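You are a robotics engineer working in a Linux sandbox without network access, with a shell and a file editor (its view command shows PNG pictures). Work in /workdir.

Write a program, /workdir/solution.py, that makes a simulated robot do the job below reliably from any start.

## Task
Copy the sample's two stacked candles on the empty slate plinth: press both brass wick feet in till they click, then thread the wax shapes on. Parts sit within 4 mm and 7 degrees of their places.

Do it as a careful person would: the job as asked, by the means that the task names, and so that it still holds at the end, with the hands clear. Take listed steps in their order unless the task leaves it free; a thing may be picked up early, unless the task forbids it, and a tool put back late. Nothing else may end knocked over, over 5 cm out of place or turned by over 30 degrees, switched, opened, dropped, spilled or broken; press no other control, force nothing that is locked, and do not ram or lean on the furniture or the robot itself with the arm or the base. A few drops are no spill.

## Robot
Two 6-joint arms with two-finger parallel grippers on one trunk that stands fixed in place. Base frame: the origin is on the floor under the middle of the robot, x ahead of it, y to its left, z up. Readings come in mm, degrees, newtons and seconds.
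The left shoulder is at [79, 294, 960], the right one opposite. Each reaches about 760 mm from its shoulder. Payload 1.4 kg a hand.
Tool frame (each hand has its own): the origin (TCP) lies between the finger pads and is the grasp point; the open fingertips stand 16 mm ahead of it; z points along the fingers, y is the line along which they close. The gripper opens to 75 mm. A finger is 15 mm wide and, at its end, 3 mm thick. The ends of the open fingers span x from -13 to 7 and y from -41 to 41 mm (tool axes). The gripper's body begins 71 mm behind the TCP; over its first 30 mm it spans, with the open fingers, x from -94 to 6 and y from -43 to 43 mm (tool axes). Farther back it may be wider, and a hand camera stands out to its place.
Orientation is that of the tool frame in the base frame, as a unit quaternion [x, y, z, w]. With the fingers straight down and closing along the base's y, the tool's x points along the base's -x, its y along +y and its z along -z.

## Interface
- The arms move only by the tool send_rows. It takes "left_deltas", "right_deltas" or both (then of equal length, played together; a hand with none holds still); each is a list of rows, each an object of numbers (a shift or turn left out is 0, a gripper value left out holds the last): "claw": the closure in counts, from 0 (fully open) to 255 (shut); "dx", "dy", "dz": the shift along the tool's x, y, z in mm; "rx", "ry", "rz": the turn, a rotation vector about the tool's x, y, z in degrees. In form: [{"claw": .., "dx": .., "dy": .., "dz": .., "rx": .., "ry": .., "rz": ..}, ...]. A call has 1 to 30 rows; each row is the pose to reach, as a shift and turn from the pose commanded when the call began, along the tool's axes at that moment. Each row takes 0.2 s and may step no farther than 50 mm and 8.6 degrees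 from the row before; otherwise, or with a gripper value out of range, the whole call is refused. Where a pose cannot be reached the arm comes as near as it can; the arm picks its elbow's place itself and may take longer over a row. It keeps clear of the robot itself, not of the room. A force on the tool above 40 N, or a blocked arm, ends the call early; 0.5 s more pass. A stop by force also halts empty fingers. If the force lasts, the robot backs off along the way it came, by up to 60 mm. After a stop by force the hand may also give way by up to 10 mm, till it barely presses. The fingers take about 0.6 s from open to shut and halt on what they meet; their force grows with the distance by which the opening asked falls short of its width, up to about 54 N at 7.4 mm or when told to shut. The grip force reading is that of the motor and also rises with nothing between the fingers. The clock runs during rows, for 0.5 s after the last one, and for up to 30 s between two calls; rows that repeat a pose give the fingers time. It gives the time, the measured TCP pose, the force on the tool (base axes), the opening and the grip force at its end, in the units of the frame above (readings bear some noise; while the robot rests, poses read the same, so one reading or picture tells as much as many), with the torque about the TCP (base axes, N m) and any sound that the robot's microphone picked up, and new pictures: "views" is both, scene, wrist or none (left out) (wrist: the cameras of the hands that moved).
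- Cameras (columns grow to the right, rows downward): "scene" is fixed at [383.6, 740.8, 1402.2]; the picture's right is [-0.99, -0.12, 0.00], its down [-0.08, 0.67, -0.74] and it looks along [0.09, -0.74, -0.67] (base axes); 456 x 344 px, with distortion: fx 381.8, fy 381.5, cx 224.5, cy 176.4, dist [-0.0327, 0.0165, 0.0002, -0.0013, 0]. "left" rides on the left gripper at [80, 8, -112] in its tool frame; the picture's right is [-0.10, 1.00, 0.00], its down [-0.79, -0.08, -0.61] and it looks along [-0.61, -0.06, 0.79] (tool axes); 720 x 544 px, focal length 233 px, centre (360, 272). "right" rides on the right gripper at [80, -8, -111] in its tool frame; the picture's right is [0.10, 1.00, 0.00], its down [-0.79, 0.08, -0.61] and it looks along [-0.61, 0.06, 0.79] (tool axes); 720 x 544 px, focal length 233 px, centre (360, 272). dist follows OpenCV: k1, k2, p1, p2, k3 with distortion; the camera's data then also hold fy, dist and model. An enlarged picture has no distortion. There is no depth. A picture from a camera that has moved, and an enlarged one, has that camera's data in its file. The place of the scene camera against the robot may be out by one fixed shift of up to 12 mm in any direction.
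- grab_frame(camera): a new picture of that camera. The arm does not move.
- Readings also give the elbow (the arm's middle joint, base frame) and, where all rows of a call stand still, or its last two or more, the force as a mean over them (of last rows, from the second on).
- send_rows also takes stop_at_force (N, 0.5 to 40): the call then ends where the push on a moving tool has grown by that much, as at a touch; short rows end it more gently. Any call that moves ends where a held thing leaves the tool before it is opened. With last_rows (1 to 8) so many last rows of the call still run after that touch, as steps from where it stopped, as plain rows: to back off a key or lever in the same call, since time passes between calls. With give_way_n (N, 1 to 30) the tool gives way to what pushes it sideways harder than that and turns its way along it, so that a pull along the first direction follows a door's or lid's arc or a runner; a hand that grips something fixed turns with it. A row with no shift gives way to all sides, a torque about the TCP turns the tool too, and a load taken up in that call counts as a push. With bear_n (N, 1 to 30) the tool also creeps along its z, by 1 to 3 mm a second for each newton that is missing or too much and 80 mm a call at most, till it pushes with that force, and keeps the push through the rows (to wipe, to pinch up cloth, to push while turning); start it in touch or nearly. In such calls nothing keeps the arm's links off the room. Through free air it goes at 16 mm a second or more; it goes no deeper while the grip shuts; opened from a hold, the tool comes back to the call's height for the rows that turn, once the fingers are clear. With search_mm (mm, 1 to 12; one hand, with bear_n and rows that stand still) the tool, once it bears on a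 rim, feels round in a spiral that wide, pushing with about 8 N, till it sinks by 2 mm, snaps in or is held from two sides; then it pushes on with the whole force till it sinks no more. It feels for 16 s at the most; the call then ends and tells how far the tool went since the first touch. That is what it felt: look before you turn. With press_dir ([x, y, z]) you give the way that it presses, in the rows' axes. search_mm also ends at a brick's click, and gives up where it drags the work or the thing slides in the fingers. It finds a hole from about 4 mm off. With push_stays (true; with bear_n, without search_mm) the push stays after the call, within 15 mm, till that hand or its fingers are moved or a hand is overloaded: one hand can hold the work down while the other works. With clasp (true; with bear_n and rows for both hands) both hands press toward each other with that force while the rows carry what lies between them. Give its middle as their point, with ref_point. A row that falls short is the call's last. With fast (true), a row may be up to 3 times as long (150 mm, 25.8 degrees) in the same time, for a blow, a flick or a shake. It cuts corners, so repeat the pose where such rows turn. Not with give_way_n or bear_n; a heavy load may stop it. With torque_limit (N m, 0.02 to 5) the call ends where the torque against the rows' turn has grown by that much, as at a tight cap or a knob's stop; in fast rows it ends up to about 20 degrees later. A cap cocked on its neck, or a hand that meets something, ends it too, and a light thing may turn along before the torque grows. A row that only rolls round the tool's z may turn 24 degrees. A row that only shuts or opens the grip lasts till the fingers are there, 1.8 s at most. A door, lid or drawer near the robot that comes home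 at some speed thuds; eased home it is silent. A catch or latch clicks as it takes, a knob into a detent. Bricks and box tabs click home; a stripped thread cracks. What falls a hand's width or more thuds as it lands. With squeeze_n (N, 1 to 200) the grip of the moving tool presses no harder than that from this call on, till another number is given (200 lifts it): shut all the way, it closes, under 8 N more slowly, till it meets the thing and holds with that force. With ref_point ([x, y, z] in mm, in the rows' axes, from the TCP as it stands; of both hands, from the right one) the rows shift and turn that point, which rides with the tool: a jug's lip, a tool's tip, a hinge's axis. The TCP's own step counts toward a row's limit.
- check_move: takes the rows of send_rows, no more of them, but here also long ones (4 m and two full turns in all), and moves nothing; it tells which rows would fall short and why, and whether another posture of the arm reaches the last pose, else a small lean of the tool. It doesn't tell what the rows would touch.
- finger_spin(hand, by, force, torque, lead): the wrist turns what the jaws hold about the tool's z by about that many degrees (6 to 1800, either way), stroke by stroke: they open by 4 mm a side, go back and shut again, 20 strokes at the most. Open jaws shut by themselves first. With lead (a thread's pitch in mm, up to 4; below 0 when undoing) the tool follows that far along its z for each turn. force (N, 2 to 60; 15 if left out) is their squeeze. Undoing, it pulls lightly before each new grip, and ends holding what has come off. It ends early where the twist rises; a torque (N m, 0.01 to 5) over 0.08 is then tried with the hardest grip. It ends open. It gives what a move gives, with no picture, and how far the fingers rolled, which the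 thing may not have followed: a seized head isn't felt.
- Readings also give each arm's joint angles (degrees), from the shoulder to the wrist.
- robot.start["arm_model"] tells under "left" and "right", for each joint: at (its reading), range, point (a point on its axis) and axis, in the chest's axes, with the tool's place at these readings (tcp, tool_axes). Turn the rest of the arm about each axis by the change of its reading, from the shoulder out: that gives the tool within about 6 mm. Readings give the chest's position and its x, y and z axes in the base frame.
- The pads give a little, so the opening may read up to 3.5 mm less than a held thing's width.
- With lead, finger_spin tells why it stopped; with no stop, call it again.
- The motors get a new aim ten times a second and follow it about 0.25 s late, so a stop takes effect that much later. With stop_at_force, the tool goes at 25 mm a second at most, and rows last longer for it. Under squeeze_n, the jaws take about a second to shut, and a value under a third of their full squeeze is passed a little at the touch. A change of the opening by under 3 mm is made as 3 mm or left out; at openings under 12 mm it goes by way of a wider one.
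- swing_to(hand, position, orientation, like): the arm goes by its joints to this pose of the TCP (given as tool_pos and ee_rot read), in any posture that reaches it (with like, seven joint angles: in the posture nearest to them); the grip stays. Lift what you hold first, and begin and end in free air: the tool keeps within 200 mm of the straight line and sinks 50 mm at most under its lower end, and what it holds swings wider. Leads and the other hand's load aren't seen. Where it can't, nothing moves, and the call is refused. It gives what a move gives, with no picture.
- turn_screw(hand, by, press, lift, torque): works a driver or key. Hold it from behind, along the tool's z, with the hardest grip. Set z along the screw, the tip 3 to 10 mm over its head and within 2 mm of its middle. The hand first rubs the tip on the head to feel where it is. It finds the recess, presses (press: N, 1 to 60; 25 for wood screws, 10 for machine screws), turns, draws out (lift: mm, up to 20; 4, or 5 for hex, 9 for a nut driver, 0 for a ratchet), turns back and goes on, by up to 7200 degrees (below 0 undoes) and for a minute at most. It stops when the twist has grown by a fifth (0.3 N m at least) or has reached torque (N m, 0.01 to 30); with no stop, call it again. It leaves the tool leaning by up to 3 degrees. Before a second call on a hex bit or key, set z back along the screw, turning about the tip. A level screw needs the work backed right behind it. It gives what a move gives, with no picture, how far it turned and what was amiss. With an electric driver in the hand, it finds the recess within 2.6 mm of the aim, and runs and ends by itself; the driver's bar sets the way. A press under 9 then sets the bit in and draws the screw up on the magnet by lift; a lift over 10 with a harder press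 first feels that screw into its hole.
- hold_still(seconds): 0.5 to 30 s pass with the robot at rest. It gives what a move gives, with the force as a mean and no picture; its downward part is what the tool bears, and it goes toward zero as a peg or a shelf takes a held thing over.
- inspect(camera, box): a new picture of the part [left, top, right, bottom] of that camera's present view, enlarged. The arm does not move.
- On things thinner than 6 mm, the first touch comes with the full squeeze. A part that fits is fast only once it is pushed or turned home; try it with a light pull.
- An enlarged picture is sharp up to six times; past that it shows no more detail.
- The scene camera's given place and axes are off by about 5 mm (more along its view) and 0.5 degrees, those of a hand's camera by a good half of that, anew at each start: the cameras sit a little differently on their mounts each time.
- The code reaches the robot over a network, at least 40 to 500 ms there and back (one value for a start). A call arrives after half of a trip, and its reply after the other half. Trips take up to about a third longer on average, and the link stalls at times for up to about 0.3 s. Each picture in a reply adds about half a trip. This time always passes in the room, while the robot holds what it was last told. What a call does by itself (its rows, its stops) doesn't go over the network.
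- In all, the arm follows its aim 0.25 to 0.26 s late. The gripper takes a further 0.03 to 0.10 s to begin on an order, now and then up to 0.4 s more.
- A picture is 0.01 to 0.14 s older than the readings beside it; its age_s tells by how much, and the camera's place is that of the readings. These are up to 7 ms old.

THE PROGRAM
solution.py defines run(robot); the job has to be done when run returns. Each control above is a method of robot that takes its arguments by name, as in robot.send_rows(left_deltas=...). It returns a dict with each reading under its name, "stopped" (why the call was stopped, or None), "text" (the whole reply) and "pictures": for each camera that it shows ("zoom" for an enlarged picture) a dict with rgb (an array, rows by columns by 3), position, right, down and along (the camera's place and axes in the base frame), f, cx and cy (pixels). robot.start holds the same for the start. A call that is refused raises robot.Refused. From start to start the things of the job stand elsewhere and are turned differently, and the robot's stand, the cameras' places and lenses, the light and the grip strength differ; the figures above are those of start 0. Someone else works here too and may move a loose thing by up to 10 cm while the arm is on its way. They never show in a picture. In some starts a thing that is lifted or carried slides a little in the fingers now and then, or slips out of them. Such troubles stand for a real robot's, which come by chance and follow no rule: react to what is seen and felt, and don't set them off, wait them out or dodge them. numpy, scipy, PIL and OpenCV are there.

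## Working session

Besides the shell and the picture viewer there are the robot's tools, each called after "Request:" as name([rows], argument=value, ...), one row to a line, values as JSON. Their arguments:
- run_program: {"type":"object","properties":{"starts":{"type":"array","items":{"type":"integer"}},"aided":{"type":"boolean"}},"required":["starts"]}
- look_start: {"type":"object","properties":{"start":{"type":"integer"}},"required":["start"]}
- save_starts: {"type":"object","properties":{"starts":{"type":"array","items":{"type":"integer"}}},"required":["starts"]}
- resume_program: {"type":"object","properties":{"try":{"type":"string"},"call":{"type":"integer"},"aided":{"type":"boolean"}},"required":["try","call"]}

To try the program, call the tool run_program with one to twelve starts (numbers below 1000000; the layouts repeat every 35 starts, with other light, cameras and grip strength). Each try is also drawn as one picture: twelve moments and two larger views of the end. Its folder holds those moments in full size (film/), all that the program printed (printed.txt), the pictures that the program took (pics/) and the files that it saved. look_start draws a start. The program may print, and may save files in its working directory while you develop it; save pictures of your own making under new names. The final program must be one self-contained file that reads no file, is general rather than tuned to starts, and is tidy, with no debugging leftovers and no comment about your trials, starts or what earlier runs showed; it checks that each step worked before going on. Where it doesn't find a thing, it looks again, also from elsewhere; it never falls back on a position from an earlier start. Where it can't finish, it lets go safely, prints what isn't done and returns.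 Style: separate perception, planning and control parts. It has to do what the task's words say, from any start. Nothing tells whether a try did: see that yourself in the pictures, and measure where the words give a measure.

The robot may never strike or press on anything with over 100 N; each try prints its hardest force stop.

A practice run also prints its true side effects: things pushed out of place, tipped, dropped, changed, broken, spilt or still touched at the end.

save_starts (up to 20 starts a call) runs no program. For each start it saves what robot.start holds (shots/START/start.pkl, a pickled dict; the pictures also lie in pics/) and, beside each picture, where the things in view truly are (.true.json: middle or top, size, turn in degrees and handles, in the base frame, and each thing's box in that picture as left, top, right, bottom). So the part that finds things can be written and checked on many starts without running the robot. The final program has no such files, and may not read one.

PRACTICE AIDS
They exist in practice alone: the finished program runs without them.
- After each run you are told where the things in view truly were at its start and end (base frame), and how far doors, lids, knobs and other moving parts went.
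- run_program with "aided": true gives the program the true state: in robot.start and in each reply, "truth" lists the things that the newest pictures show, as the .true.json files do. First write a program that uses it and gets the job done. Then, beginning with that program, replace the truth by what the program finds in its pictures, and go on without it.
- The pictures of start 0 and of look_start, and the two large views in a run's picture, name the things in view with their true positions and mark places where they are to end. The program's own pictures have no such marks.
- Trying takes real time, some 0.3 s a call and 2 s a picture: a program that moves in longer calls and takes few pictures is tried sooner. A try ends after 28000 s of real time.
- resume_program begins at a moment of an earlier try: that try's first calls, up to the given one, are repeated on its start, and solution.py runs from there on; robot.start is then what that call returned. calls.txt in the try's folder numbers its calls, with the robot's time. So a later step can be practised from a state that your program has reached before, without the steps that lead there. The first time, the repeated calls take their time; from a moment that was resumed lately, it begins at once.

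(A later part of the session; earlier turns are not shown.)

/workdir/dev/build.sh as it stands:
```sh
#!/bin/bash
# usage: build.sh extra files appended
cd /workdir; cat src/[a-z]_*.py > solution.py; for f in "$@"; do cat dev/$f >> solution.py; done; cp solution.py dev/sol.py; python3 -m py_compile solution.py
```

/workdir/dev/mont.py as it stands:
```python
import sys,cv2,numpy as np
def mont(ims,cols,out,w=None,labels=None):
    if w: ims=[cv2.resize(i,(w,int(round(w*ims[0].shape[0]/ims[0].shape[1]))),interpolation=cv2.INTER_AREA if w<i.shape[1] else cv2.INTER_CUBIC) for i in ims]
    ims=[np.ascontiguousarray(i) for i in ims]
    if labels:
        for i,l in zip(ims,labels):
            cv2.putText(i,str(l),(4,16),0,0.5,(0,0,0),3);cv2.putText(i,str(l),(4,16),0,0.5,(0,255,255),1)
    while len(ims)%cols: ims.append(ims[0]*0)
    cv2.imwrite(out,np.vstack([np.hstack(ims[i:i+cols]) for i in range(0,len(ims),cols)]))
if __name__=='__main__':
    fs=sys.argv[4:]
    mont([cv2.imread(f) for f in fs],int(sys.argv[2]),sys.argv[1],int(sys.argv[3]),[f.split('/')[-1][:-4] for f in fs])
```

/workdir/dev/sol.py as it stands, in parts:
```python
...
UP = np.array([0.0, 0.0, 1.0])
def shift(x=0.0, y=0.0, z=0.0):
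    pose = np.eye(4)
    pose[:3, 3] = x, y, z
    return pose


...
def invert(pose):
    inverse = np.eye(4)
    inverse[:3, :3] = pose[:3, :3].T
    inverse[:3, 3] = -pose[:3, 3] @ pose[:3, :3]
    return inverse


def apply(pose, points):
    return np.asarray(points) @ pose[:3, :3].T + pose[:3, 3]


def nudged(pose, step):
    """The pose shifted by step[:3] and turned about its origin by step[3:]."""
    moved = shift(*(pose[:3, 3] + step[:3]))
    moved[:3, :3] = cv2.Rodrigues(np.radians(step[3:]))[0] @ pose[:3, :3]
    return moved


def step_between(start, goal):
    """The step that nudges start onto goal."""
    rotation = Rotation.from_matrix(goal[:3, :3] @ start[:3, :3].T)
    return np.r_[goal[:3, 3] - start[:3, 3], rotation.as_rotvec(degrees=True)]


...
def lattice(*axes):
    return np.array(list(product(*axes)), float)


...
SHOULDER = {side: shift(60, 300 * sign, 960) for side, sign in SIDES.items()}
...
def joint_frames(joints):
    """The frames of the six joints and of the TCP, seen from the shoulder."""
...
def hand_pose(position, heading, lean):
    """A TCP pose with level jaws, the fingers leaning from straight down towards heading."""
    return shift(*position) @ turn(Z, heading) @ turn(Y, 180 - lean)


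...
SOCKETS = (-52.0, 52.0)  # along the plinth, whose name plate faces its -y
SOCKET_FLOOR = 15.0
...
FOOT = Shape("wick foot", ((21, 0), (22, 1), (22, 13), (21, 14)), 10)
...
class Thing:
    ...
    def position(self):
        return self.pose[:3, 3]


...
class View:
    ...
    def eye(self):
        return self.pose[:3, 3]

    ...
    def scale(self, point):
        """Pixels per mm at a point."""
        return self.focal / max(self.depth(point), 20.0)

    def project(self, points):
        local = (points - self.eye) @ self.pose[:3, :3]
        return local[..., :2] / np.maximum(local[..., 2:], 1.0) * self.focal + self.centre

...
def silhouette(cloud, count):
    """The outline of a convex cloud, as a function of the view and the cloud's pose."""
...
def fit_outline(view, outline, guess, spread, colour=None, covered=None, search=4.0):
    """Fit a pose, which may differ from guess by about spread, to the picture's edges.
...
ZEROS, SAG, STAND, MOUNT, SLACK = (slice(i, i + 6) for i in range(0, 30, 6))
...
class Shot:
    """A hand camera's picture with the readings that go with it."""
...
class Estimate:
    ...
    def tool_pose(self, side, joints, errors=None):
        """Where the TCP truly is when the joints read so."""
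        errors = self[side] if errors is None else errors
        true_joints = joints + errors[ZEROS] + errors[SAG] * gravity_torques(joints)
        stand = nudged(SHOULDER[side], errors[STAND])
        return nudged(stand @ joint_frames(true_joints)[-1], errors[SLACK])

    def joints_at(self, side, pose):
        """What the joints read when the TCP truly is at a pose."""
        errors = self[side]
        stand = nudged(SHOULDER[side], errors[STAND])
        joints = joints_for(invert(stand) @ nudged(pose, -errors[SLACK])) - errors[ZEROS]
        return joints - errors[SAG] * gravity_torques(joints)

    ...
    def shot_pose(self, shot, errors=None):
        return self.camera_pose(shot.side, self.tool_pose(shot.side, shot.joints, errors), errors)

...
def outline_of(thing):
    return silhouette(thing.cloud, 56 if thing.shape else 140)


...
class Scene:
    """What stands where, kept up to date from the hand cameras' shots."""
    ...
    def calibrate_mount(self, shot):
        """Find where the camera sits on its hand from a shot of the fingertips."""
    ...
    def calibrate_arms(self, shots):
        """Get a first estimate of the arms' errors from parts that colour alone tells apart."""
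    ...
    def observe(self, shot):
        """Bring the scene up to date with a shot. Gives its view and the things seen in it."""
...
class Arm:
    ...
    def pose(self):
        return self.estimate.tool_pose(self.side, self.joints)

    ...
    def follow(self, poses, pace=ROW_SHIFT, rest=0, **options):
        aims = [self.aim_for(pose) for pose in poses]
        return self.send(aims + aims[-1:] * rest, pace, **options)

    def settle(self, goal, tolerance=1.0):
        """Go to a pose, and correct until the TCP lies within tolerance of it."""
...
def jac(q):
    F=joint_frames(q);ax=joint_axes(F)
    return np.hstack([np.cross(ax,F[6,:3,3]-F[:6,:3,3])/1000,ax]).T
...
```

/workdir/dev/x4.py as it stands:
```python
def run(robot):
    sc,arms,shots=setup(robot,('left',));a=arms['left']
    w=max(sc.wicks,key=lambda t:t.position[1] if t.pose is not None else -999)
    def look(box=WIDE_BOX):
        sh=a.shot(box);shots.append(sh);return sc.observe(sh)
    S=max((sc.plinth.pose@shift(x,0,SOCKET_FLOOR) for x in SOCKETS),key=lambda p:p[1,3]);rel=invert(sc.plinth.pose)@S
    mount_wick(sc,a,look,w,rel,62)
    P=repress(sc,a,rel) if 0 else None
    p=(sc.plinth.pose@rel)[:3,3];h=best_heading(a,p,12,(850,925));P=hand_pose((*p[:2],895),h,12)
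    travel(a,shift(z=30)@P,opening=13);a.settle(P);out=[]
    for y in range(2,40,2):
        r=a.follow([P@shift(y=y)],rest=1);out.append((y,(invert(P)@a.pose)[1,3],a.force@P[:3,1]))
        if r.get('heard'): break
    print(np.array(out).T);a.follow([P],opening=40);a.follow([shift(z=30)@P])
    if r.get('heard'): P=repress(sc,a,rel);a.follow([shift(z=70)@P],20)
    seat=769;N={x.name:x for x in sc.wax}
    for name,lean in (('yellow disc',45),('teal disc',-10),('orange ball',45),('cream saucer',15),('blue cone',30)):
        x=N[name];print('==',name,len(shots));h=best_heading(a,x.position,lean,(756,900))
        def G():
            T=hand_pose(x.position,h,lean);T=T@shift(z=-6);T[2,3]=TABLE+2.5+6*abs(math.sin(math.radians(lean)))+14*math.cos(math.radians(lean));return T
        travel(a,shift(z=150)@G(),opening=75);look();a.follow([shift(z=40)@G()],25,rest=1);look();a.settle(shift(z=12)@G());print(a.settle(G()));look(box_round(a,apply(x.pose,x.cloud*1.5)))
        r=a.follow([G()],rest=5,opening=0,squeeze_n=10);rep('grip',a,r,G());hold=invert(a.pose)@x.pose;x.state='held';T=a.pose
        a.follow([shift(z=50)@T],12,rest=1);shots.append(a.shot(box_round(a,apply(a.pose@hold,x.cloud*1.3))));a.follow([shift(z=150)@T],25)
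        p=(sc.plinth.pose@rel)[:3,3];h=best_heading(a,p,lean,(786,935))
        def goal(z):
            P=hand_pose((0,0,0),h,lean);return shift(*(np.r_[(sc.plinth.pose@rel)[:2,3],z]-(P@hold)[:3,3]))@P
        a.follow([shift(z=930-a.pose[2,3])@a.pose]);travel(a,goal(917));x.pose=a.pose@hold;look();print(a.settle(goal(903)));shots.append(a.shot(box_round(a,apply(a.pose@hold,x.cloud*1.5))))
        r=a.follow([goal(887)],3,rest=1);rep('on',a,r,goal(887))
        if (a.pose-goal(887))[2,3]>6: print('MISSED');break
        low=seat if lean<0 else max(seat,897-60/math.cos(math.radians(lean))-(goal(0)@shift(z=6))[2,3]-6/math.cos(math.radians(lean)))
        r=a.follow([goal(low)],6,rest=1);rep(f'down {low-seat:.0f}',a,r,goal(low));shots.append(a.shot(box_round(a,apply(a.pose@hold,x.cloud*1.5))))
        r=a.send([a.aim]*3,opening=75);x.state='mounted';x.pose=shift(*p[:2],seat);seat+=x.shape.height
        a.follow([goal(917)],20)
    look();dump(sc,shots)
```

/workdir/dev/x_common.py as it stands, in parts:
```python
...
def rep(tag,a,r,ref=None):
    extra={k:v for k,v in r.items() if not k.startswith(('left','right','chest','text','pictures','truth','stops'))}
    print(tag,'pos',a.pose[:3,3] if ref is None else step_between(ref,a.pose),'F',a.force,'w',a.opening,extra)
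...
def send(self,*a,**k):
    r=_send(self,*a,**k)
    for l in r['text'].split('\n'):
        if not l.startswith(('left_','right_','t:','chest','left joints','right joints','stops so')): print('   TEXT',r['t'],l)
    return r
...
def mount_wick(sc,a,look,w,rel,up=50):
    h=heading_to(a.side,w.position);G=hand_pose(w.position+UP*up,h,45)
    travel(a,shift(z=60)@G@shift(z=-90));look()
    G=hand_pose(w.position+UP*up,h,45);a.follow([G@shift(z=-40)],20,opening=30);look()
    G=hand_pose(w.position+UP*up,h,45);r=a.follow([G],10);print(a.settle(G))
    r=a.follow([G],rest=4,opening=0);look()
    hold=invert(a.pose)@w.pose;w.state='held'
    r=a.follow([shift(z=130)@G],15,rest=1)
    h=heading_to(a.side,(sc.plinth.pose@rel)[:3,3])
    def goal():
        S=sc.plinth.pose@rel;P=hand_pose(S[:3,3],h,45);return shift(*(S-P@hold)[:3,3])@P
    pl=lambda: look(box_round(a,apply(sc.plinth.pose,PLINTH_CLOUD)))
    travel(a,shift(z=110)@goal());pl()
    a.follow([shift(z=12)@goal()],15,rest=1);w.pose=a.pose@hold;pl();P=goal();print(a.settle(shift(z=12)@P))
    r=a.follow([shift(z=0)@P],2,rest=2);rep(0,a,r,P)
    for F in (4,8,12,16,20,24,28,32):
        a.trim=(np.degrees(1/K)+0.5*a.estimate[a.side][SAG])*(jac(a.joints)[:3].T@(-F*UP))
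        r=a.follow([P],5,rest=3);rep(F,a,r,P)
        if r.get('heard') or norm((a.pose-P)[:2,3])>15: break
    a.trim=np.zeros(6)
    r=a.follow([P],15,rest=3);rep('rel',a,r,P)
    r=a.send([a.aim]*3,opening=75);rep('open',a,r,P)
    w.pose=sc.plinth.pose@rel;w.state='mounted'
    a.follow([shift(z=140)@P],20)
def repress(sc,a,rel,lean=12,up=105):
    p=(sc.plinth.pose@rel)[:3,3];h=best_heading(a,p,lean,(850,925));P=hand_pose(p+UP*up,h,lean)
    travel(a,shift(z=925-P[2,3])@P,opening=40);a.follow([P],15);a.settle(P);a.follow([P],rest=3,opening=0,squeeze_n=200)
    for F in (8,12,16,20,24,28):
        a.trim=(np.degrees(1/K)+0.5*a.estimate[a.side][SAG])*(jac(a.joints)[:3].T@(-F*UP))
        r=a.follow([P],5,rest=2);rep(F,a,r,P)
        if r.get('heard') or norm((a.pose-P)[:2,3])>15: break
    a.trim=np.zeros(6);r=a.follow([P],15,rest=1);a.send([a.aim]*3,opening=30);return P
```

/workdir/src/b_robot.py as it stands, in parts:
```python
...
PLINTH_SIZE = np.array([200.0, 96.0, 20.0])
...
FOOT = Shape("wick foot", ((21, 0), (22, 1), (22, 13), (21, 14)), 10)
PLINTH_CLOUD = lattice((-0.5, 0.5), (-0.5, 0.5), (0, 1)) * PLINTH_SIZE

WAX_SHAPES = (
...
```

```bash
cd /workdir/dev && cat > vz.py <<'EOF'
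import numpy as np,cv2
def draw(v,sets,centre=None,r=None,size=480,gain=1.0):
    if centre is None: M=np.array([[size/720,0,0],[0,size/720,0.]]);wh=(size,int(size*544/720))
    else:
        c=v.project(centre);r=v.scale(centre)*r;k=size/2/r;M=np.array([[k,0,size/2-c[0]*k],[0,k,size/2-c[1]*k]]);wh=(size,size)
    im=cv2.warpAffine((np.clip(v.image*gain,0,1)*255).astype(np.uint8)[...,::-1].copy(),M,wh,flags=cv2.INTER_CUBIC)
    for pts,col in zip(sets,((0,255,0),(0,0,255),(255,255,0),(255,0,255))*20):
        px=v.project(pts) if pts.shape[-1]==3 else pts
        for q in px: cv2.circle(im,tuple(np.round(16*(M@np.r_[np.clip(q,-3000,3000),1])).astype(int)),12,col,-1,cv2.LINE_AA,4)
    return im
def ring(r,z,n=60):
    a=np.linspace(0,6.283,n);return np.c_[r*np.cos(a),r*np.sin(a),a*0+z]
EOF
cat > t4.py <<'EOF'
from sol import *
from mont import mont
from vz import *
ims=[]
for run in ('011','012'):
    sh,m=pickle.load(open(f'../runs/{run}_start0/shots.pkl','rb'));sh=[Shot(**s) for s in sh]
    sc=Scene(m);sc.calibrate_mount(sh[0]);sc.calibrate_arms(sh[:7])
    for s in sh[:10]: v,f=sc.observe(s)
    w=max(sc.wicks,key=lambda t:t.position[1]);tool=lambda s:sc.estimate.tool_pose(s.side,s.joints);hold=invert(tool(s))@w.pose;w.state='held'
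    for s in sh[10:12]:
        w.pose=tool(s)@hold;p0=sc.estimate.shot_pose(s);v,f=sc.observe(s);w.pose=tool(s)@hold
        print([(x.name,round(x_.seen,2)) for x,x_ in f.items()],step_between(p0,v.pose))
        fit=fit_outline(v,silhouette(FOOT.cloud,100),w.pose,np.array([4,4,4,3,3,3]),'brass');print(' hold',step_between(w.pose,fit.pose),fit.support,fit.scatter,v.focal)
        R=np.vstack([apply(sc.plinth.pose@shift(x),ring(24,20)) for x in SOCKETS])
        ims.append(draw(v,[apply(w.pose,np.vstack([outline_of(w)(v,w.pose)[0],lattice([0],[0],range(14,60,4))])),R,apply(sc.plinth.pose,outline_of(sc.plinth)(v,sc.plinth.pose)[0])],size=720,gain=1.4))
mont(ims,2,'a.png')
EOF
python3 t4.py
```

```text
[('sample', np.float64(0.34)), ('empty plinth', np.float64(0.69)), ('purple rosette', np.float64(1.0)), ('orange ball', np.float64(1.0))] [-0.55 -0.58  0.08  0.06  0.25  0.1 ]
 hold [-0.7   0.21  0.22 -0.14  0.44 -0.58] 0.98 0.12896330002612844 503.0
[('sample', np.float64(0.41)), ('empty plinth', np.float64(0.92)), ('purple rosette', np.float64(0.95)), ('orange ball', np.float64(1.0)), ('footed wick', np.float64(0.79))] [-1.26  0.51 -0.29  0.04  0.07  0.1 ]
 hold [-0.89  0.37  0.4  -0.05  0.82  0.24] 0.96 0.32623221531174124 467.4
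[('sample', np.float64(0.34)), ('empty plinth', np.float64(0.65)), ('purple rosette', np.float64(1.0)), ('orange ball', np.float64(1.0))] [-0.48  0.14 -0.    0.05  0.19  0.02]
 hold [ 0.31 -0.12 -0.32 -0.31 -0.31  0.23] 0.98 0.14036844017142242 509.1
[('sample', np.float64(0.41)), ('empty plinth', np.float64(0.91)), ('purple rosette', np.float64(1.0)), ('orange ball', np.float64(1.0)), ('footed wick', np.float64(0.89))] [-1.19  0.92 -0.12  0.03  0.13  0.08]
 hold [ 0.07 -0.02 -0.17 -0.43 -0.07 -0.08] 0.97 0.2933242070180555 467.8
```

View /workdir/dev/a.png

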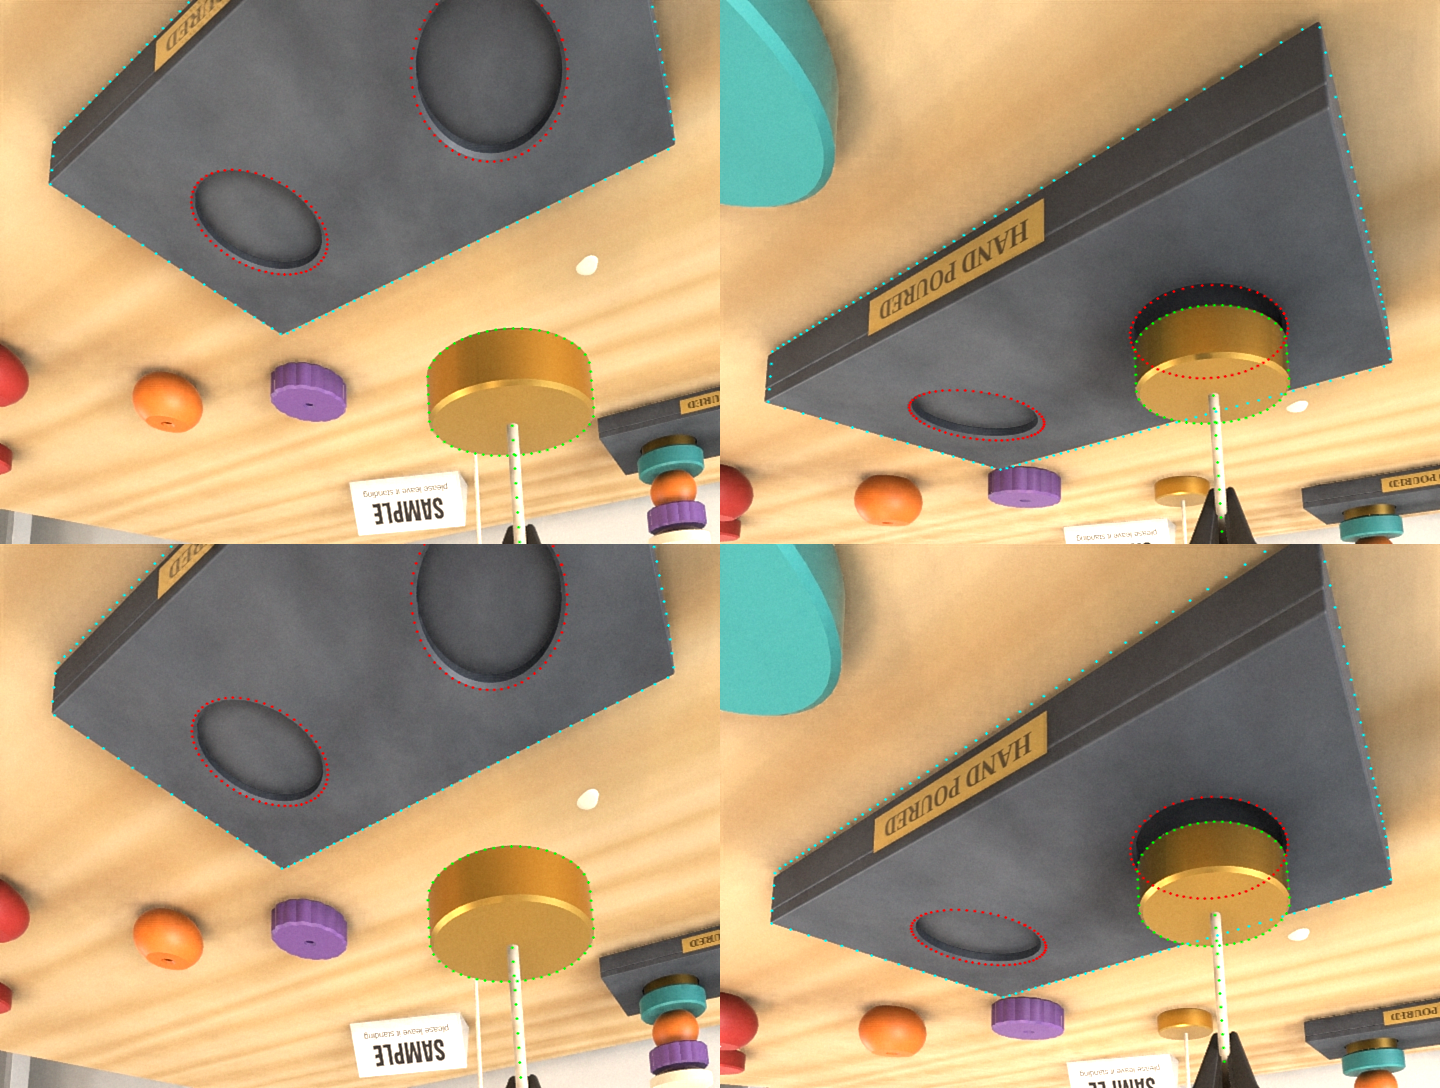

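```bash
cd /workdir/dev && cat > t5.py <<'EOF'
from sol import *
from scipy.optimize import least_squares
D=[]
for run in ('009','011','012'):
    sh,m=pickle.load(open(f'../runs/{run}_start0/shots.pkl','rb'));sh=[Shot(**s) for s in sh]
    sc=Scene(m);sc.calibrate_mount(sh[0]);sc.calibrate_arms(sh[:7])
    for i,s in enumerate(sh[:12 if run!='009' else 17]):
        v,f=sc.observe(s)
        if sc.plinth in f and v.focal>400:
            ft=f[sc.plinth];P=ft.points
            ex=(abs(P[:,0])>99.9)*np.sign(P[:,0]);ey=(abs(P[:,1])>47.9)*np.sign(P[:,1]);low=P[:,2]<15
            E=np.c_[ex,ey,0*ex]
            def res(x): return ((v.project(apply(nudged(ft.pose,x[:6]),P-E*(low*x[6])[:,None]))-ft.pixels)*ft.normals).sum(1)
            r=least_squares(res,np.zeros(7),loss='soft_l1',f_scale=0.3);C=np.linalg.pinv(r.jac.T@r.jac)
            e=((v.project(apply(sc.plinth.pose,P))-ft.pixels)*ft.normals).sum(1)/v.scale(sc.plinth.position)
            print(run,i,round(ft.seen,2),step_between(sc.plinth.pose,nudged(ft.pose,r.x[:6])),r.x[6:],np.sqrt(C[6,6])*0.3,r.fun.std(),e[low].mean(),e[~low].mean())
EOF
python3 t5.py; python3 - <<'EOF'
import cv2,glob
f=sorted(glob.glob('/workdir/runs/012_start0/pics/*zoom.png'))[11];im=cv2.imread(f)
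cv2.imwrite('/workdir/dev/a.png',cv2.resize(cv2.convertScaleAbs(im[200:300,30:190],alpha=2.0),None,fx=5,fy=5,interpolation=cv2.INTER_CUBIC))
EOF
```

```text
009 11 0.69 [-1.94  1.95  1.6  -0.    0.2  -0.02] [1.62] 0.23011801649327865 0.5376719865389505 0.23032925198265666 0.26606429223913325
009 12 1.0 [-0.29  0.53  0.08  0.05  0.67  0.09] [0.15] 0.08490585490361942 0.3081705354995578 0.11821802526199984 0.2683366317653457
009 13 1.0 [-0.55  0.79  0.22  0.08  0.52  0.11] [0.35] 0.09101839720667225 0.2827748934805737 0.054616870961444394 0.18806084183878685
009 15 1.0 [-0.44  0.6   0.17  0.02  0.47  0.04] [0.21] 0.0987923116644461 0.26323665735178453 -0.0017211732449369792 0.17329969813706458
009 16 1.0 [-0.52  0.84  0.2   0.06  0.6   0.08] [0.25] 0.11552843751383647 0.2850600563858358 0.0042336025063489675 0.2842231883506336
011 10 0.69 [-1.88  1.88  1.53 -0.02  0.18 -0.04] [1.56] 0.22228524213761586 0.504204095773871 0.1843905334145989 0.27034492293871565
011 11 1.0 [-0.15  0.57 -0.08  0.04  0.66  0.09] [0.15] 0.13905137832165562 0.2686205753908029 0.10967350457426472 0.3418550026560952
012 10 0.65 [-0.01  0.09 -0.07 -0.13  0.16 -0.11] [-0.] 0.09183804716659479 0.20942397649576228 -0.10910511676979547 0.0625644344455316
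012 11 0.98 [-0.28  0.33  0.05  0.03  0.26  0.02] [0.12] 0.07806493049648788 0.3932516064115622 -0.10933701672046804 0.15453527567543474
```

View /workdir/dev/a.png

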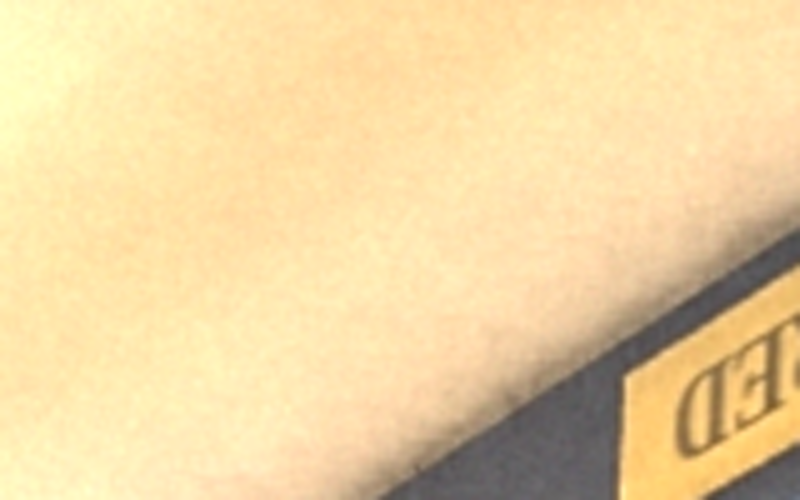

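```bash
cd /workdir && python3 - <<'EOF'
p='dev/x_common.py';s=open(p).read()
old=s[s.index("    a.follow([shift(z=12)@goal()]"):s.index("    r=a.send([a.aim]*3,opening=75);rep('open'")]
s=s.replace(old,'''    a.follow([shift(z=12)@goal()],15,rest=1)
    for _ in range(5):
        w.pose=a.pose@hold;pl();P=goal();print(a.settle(shift(z=7.5)@P,0.8))
        r=a.follow([P],2,rest=1);rep(0,a,r,P)
        r=push(a,P,(3,3));rep(3,a,r,P)
        if (a.pose-P)[2,3]<2.6: break
        a.follow([shift(z=10)@P])
    r=push(a,P,(6,9,12,14,16,18,20,20,20,16,12,8,4,0,0));rep('press',a,r,P)
''')
old=s[s.index("    for F in (8,12,16,20,24,28):"):]
s=s.replace(old,'''    r=push(a,P,(3,6,9,12,14,16,18,20,20,20,16,12,8,4,0,0));rep('press',a,r,P);a.send([a.aim]*3,opening=30);return P
def push(a,P,Fs):
    q=a.estimate.joints_at(a.side,P)+a.trim;d=(np.degrees(1/K)+a.estimate[a.side][SAG])*(jac(a.joints)[:3].T@-UP)
    return a.send([SHOULDER[a.side]@joint_frames(q+d*F)[-1] for F in Fs])
''')
open(p,'w').write(s)
p='dev/x4.py';s=open(p).read().replace("goal(903)","goal(900.5)").replace("hand_pose((*p[:2],895),h,12)","hand_pose((*p[:2],885),h,12)").replace("shift(z=30)@P","shift(z=42)@P");open(p,'w').write(s)
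EOF
dev/build.sh x_common.py x4.py
```

```text
(no output)
```

Request:
run_program(starts=[0])

```text
start 0: the program ran to its end; ended at 293 s after 233 calls; force stops 0; side effects: sc wick0 is still touched; picture: runs/013_start0/film.png
truly, at the start (base frame, mm): empty slate plinth middle [480.0, 70.0, 750.0], turned -90.0 degrees; red wax disc middle [510.0, -368.0, 748.0], turned -58.0 degrees; cream wax rosette middle [375.0, 274.0, 749.0], turned -124.0 degrees; green wax saucer middle [348.0, -302.0, 751.0], turned 148.0 degrees; yellow wax disc middle [494.0, 371.0, 748.0], turned 165.0 degrees; pink wax rosette middle [354.0, -57.0, 749.0], turned -65.0 degrees; blue wax cone middle [557.0, 274.0, 753.0], turned 159.0 degrees; teal wax disc middle [375.0, 75.0, 748.0], turned 88.0 degrees; orange wax ball middle [541.0, -153.0, 755.0], turned -56.0 degrees; purple wax rosette middle [588.0, -78.0, 749.0], turned -62.0 degrees; cream wax saucer middle [481.0, 240.0, 751.0], turned -34.0 degrees; red wax ball middle [470.0, -203.0, 755.0], turned 51.0 degrees; footed wick middle [673.0, 313.0, 811.0], turned 148.0 degrees; footed wick middle [673.0, -1.0, 811.0], turned -89.0 degrees
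truly, at the end (base frame, mm): empty slate plinth middle [480.0, 70.0, 750.0], turned -90.0 degrees; red wax disc middle [510.0, -368.0, 748.0], turned -58.0 degrees; cream wax rosette middle [375.0, 274.0, 749.0], turned -124.0 degrees; green wax saucer middle [348.0, -302.0, 751.0], turned 148.0 degrees; yellow wax disc middle [480.0, 122.0, 778.0], turned 133.0 degrees; pink wax rosette middle [354.0, -57.0, 749.0], turned -65.0 degrees; blue wax cone middle [557.0, 274.0, 753.0], turned 159.0 degrees; teal wax disc middle [481.0, 122.0, 794.0], turned 50.0 degrees; orange wax ball middle [480.0, 122.0, 817.0], turned -38.0 degrees; purple wax rosette middle [588.0, -78.0, 749.0], turned -62.0 degrees; cream wax saucer middle [481.0, 122.0, 843.0], turned -49.0 degrees; red wax ball middle [470.0, -203.0, 755.0], turned 51.0 degrees; footed wick middle [480.0, 122.0, 827.0], turned 149.0 degrees; footed wick middle [673.0, -1.0, 811.0], turned -89.0 degrees; finished sample middle [794.0, 174.0, 818.0], turned -92.0 degrees; sample sign middle [778.0, -143.0, 766.0], turned -109.0 degrees
{'stopped': None, 't': 101.0}
open pos [ 2.08 -2.65  2.82 -0.4  -0.55 -0.43] F [ 0.48 -0.16 -0.43] w 74.9 {'stopped': None, 't': 102.6}
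  heading -25 margin 8.0
[[ 2.    4.    6.    8.   10.   12.   14.   16.   18.   20.   22.   24.   26.   28.   30.   32.   34.   36.   38.  ]
 [ 0.76  2.72  4.58  6.17  8.51 10.87 12.55 14.5  17.01 18.61 20.6  23.07 24.79 27.56 29.34 30.61 33.14 35.22 37.36]
 [-0.08 -0.37  0.42 -0.48  0.2   0.22 -0.36 -0.1   0.14 -0.07 -0.43 -0.29 -0.17  0.14  0.15 -0.44 -0.33 -0.69  0.32]]
== yellow disc 16
  heading 10 margin 8.0
1.3139522188282222
grip pos [-1.08  1.13  0.92 -0.04 -0.42  0.46] F [-0.14  0.16  0.62] w 53.3 {'stopped': None, 't': 143.4}
  heading -25 margin 8.0
0.46511406843553377
on pos [ 1.23 -0.3   1.77 -0.03 -0.06  0.11] F [ 0.2  0.3 -0.5] w 53.0 {'stopped': None, 't': 155.6}
down 21 pos [ 2.25 -0.56  1.01 -0.08  0.2   0.14] F [0.  0.1 0.6] w 53.0 {'stopped': None, 't': 159.8}
== teal disc 23
  heading -90 margin 7.5
0.4966667009875597
grip pos [-0.69  0.19 -0.9   0.12  0.15 -0.09] F [-0.07 -0.16  0.13] w 53.3 {'stopped': None, 't': 178.6}
  heading -130 margin 7.0
1.2420574039306396
on pos [ 0.88  0.41  3.56 -0.15 -0.36  0.07] F [-0.2 -0.9  0. ] w 53.3 {'stopped': None, 't': 193.2}
down 0 pos [ 1.96  0.62  6.46 -0.19 -0.49 -0.08] F [ 0.4 -0.2 -0.8] w 53.3 {'stopped': None, 't': 197.4}
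== orange ball 30
  heading -45 margin -12.0
1.2755534023768615
grip pos [ 0.68 -0.49 -2.33 -0.25  0.01  0.07] F [ 0.43 -0.27  0.3 ] w 36.4 {'stopped': None, 't': 218.6}
  heading -25 margin 8.0
1.3191231253780775
on pos [ 0.73 -0.18  0.67  0.11  0.14  0.03] F [ 0.5 -0.7 -1. ] w 36.4 {'stopped': None, 't': 229.2}
down 0 pos [ 1.17 -0.13  2.53  0.05  0.16 -0.01] F [-1.9 -0.1  2.1] w 36.4 {'stopped': None, 't': 233.2}
== cream saucer 37
  heading -10 margin 8.0
0.9049339766616691
grip pos [-0.43  0.68 -1.71  0.05 -0.04 -0.37] F [ 0.06 -0.06  0.09] w 51.2 {'stopped': None, 't': 248.1}
  heading -25 margin 8.0
1.069573202771575
on pos [-0.24  0.12  1.81  0.02 -0.36 -0.02] F [ 0.3 -0.1 -0.3] w 49.4 {'stopped': None, 't': 261.5}
down 0 pos [ 0.61 -0.29  5.28 -0.11 -0.44 -0.03] F [-0.2  0.4 -0.5] w 49.4 {'stopped': None, 't': 264.4}
== blue cone 44
  heading -5 margin 8.0
0.6708911087843668
grip pos [ 0.94 -0.09 -0.43 -0.03 -0.19  0.03] F [-0.57  0.16  0.33] w 48.1 {'stopped': None, 't': 280.2}
  heading -25 margin 8.0
1.1269400445780833
on pos [ 1.82 -0.79  6.01 -0.12 -0.88 -0.16] F [-0.5 -0.2 -0.1] w 0.0 {'stopped': None, 't': 292.9}
MISSED
```

```bash
cd /workdir/dev && head -22 ../runs/013_start0/printed.txt | cut -c1-160; python3 mont.py a.png 4 400 $(ls ../runs/013_start0/pics/*zoom.png | sed -n '22p;29p;36p;43p;46p;47p;48p;50p')
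```

```text
not found []
0.5322494938330768
0.97680314801353
0 pos [ 2.35 -1.03  4.34 -0.28 -0.42 -0.06] F [ 1.1  0.2 -0.1] w 1.6 {'stopped': None, 't': 69.7}
3 pos [ 1.87 -0.53  3.94 -0.12 -0.35 -0.12] F [-0.1  0.   3.5] w 1.6 {'stopped': None, 't': 70.9}
0.8936322068621985
0 pos [ 2.66 -1.71  4.53 -0.25 -0.64 -0.14] F [ 1.1 -0.1  0.3] w 1.8 {'stopped': None, 't': 75.6}
3 pos [ 2.26 -1.15  4.03 -0.18 -0.54 -0.26] F [-0.8  0.1  3.1] w 1.8 {'stopped': None, 't': 76.6}
0.8357959439356881
0 pos [ 2.09 -0.05  4.56 -0.31 -0.38 -0.33] F [-0.2 -0.2 -0.2] w 1.8 {'stopped': None, 't': 80.5}
3 pos [ 2.25  1.1   3.85 -0.   -0.18  0.05] F [-1.3  0.1  4. ] w 1.8 {'stopped': None, 't': 81.5}
0.28715555255377045
0 pos [ 1.1  -0.31  4.33 -0.13 -0.41 -0.02] F [-0.5  0.5 -0.5] w 1.8 {'stopped': None, 't': 89.5}
3 pos [ 0.47 -0.11  3.83 -0.13 -0.41 -0.06] F [-0.9 -0.2  6.2] w 1.8 {'stopped': None, 't': 90.5}
0.4225877337831149
0 pos [ 1.94 -0.99  5.96 -0.2  -0.59 -0.13] F [ 0.1 -0.1  0.9] w 1.8 {'stopped': None, 't': 95.3}
3 pos [ 0.48 -0.5   3.61  0.11 -0.14 -0.04] F [-2.   0.8  4.1] w 1.8 {'stopped': None, 't': 96.3}
press pos [ 1.99 -1.66  1.62 -0.22 -0.48 -0.09] F [-1.4 -0.1 -0.5] w 1.8 {'stopped': None, 't': 101.0}
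open pos [ 2.08 -2.65  2.82 -0.4  -0.55 -0.43] F [ 0.48 -0.16 -0.43] w 74.9 {'stopped': None, 't': 102.6}
  heading -25 margin 8.0
[[ 2.    4.    6.    8.   10.   12.   14.   16.   18.   20.   22.   24.   26.   28.   30.   32.   34.   36.   38.  ]
 [ 0.76  2.72  4.58  6.17  8.51 10.87 12.55 14.5  17.01 18.61 20.6  23.07 24.79 27.56 29.34 30.61 33.14 35.22 37.36]
```

View /workdir/dev/a.png

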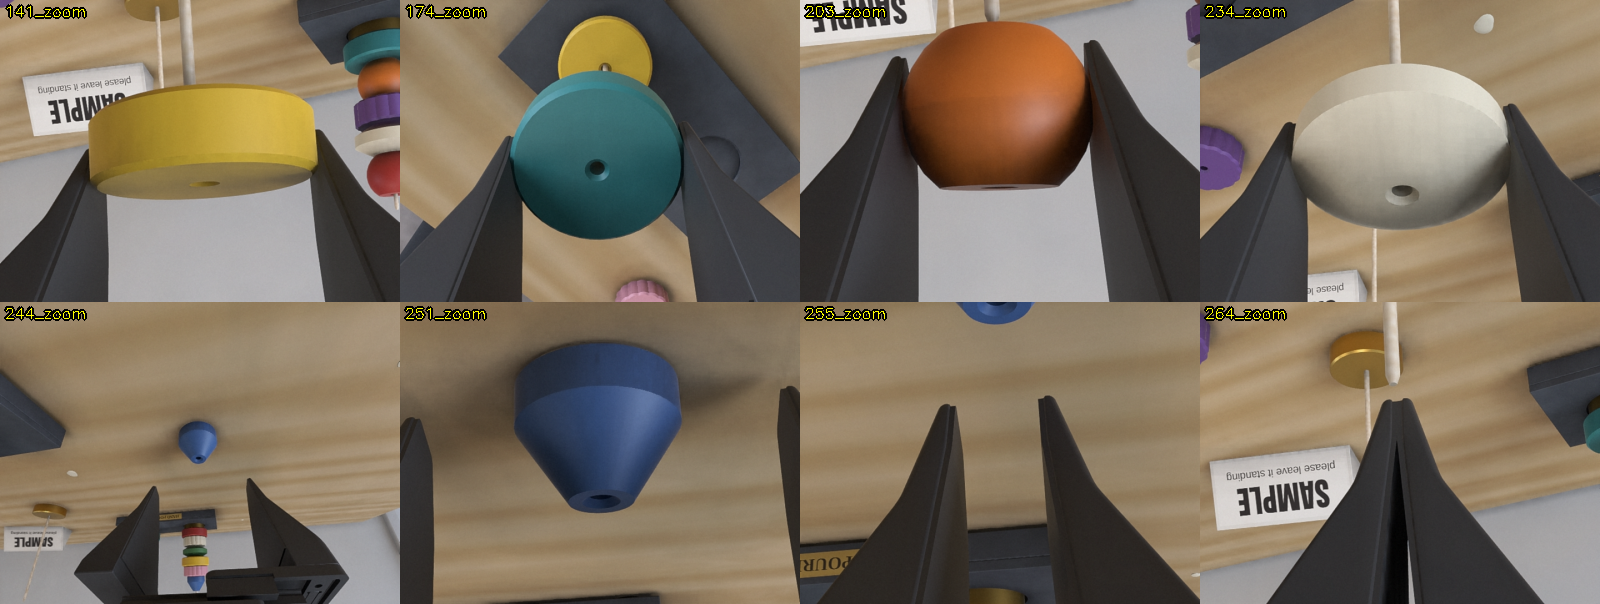

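```bash
cd /workdir/dev && cat > t4.py <<'EOF'
from sol import *
from mont import mont
from vz import *
ims=[]
for run,g,rng in (('009',10,range(11,17)),('013',9,range(10,16))):
    sh,m=pickle.load(open(f'../runs/{run}_start0/shots.pkl','rb'));sh=[Shot(**s) for s in sh]
    sc=Scene(m);sc.calibrate_mount(sh[0]);sc.calibrate_arms(sh[:7])
    for s in sh[:g+1]: v,f=sc.observe(s)
    w=max(sc.wicks,key=lambda t:t.position[1]);tool=lambda s:sc.estimate.tool_pose(s.side,s.joints);hold=invert(tool(s))@w.pose;w.state='held'
    for i in rng:
        s=sh[i];w.pose=tool(s)@hold;p0=sc.estimate.shot_pose(s);v,f=sc.observe(s);w.pose=tool(s)@hold
        S=max((sc.plinth.pose@shift(x,0,SOCKET_FLOOR) for x in SOCKETS),key=lambda p:p[1,3])
        fit=fit_outline(v,silhouette(FOOT.cloud,100),w.pose if run=='013' or i<14 else S,np.array([4,4,4,3,3,3]),'brass')
        print(run,i,'model',(w.pose-S)[:3,3],'fit',(fit.pose-S)[:3,3],np.degrees(fit.pose[:2,2]),fit.support,'innov',step_between(p0,v.pose))
        if (run,i) in (('009',13),('009',15),('009',16),('013',15)): ims.append(draw(v,[apply(fit.pose,fit.points),apply(S,ring(23.5,5))],S[:3,3]+UP*7,30,size=600,gain=1.8))
mont(ims,2,'a.png')
EOF
python3 t4.py
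```

```text
009 11 model [ -3.65   1.36 104.89] fit [ -4.82   1.72 105.48] [ 1.81 -0.36] 0.98 innov [-0.3  -0.67 -0.44 -0.12  0.22  0.18]
009 12 model [-4.86  1.71 14.51] fit [-6.06  2.12 15.17] [ 1.74 -0.24] 0.97 innov [-1.66 -0.08  0.13  0.05  0.08  0.09]
009 13 model [2.12 0.72 5.29] fit [0.43 1.36 6.11] [ 0.59 -0.21] 0.95 innov [-0.67 -0.13  0.3   0.03 -0.06 -0.1 ]
009 14 model [-3.54  3.5  -2.8 ] fit [-5.33  4.33 -1.95] [-0.07 -0.31] 0.97 innov [ 0.72 -0.89  1.61 -0.21 -0.06 -0.03]
009 15 model [1.88 8.55 1.84] fit [-2.71  1.08  2.46] [ 4.67 -2.66] 0.82 innov [ 1.15  2.16 -1.98  0.18 -0.    0.08]
009 16 model [-30.48  15.17  39.81] fit [-2.67  1.27  2.43] [ 4.31 -2.38] 0.87 innov [-0.63 -1.25 -0.07  0.06 -0.01 -0.23]
013 10 model [ -3.06   1.54 105.44] fit [ -3.3    1.53 105.42] [ 0.97 -0.21] 0.98 innov [-0.64 -0.59 -0.22  0.06  0.17 -0.01]
013 11 model [-3.93  1.76 12.73] fit [-4.36  1.85 12.84] [0.75 0.04] 0.98 innov [-1.24  0.69 -0.06  0.04  0.08  0.13]
013 12 model [-2.16  0.57  6.01] fit [-2.85  0.81  6.32] [0.34 0.1 ] 0.94 innov [-0.37 -0.55  0.13  0.06  0.04  0.01]
013 13 model [-2.33  1.7   6.68] fit [-2.92  1.95  6.92] [0.54 0.07] 0.95 innov [-0.13  0.24 -0.05  0.04 -0.02  0.01]
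013 14 model [ 2.31 -0.5   8.31] fit [ 1.8  -0.29  8.46] [-0.34  0.57] 0.95 innov [ 0.42 -0.4  -0.25 -0.03 -0.09  0.02]
013 15 model [-1.84  1.02  7.41] fit [-2.48  1.39  7.7 ] [0.3  0.01] 0.98 innov [ 0.03  0.36 -0.15  0.04  0.05  0.03]
```

View /workdir/dev/a.png

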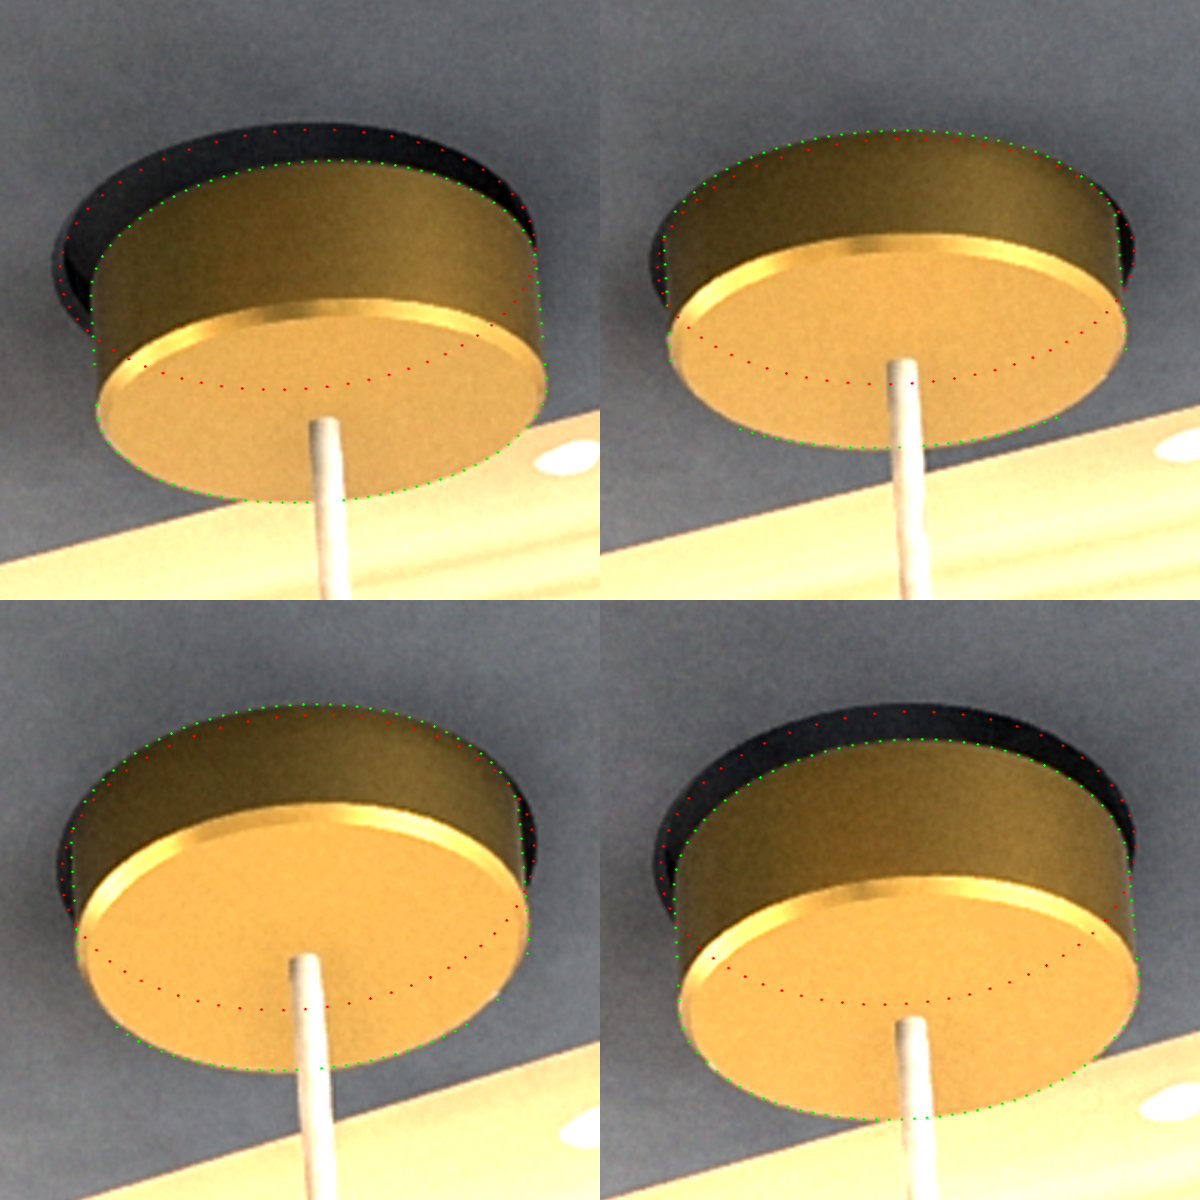

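```bash
cd /workdir && python3 - <<'EOF'
p='dev/x_common.py';s=open(p).read()
old=s[s.index("    for _ in range(5):\n        w.pose=a.pose@hold;pl()"):s.index("    r=push(a,P,(6,9,12")]
s=s.replace(old,'''    for off in ((0,0),(3,0),(-3,0),(0,3),(0,-3),(0,0)):
        a.follow([shift(z=10)@goal()]);w.pose=a.pose@hold;P=shift(*off)@goal();print(off,a.settle(shift(z=7.5)@P,0.8))
        r=push(a,shift(z=4)@P,(0,1,2,3,3));rep(3,a,r,P)
        for k in (1,2,3,4):
            if (a.pose-P)[2,3]<2.2: break
            q=a.estimate.joints_at(a.side,shift(z=3)@P)+a.trim;J=jac(a.joints);Q=[]
            for an in np.arange(13)*math.tau/12+k*2:
                u=np.array([math.cos(an),math.sin(an),0]);Q.append(q+np.degrees(J[:3].T@(1.2*u-3*UP)/K+np.linalg.solve(J,np.r_[u*k*1.5e-3,0,0,0])))
            Q+=[q+np.degrees(J[:3].T@(-3*UP)/K)]*2
            r=a.send([SHOULDER[a.side]@joint_frames(x)[-1] for x in Q],6);rep(f' circle {k}',a,r,P)
    P=shift(*(a.pose-P)[:2,3])@P
''')
open(p,'w').write(s)
p='dev/x4.py';s=open(p).read().replace("r=a.follow([G()],rest=5,opening=0,squeeze_n=10)","r=a.send([a.aim],opening=0,squeeze_n=10)").replace("G(),opening=75)","G(),opening=2*x.shape.radius+16)").replace("(('yellow disc',45),('teal disc',-10),('orange ball',45),('cream saucer',15),('blue cone',30))","(('cream rosette',10),('pink rosette',20),('purple rosette',50),('cream saucer',45),('blue cone',45))")
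open(p,'w').write(s)
p='src/b_robot.py';s=open(p).read()
s=s.replace('''PLINTH_CLOUD = lattice((-0.5, 0.5), (-0.5, 0.5), (0, 1)) * PLINTH_SIZE
''','''PLINTH_CLOUD = np.vstack([lattice((-1, 1), (-1, 1), (-1, 1)) * (PLINTH_SIZE / 2 - bevel)
                          for bevel in 0.5 * (1 - np.eye(3))]) + UP * PLINTH_SIZE / 2
''');open(p,'w').write(s)
EOF
dev/build.sh x_common.py x4.py
```

```text
(no output)
```

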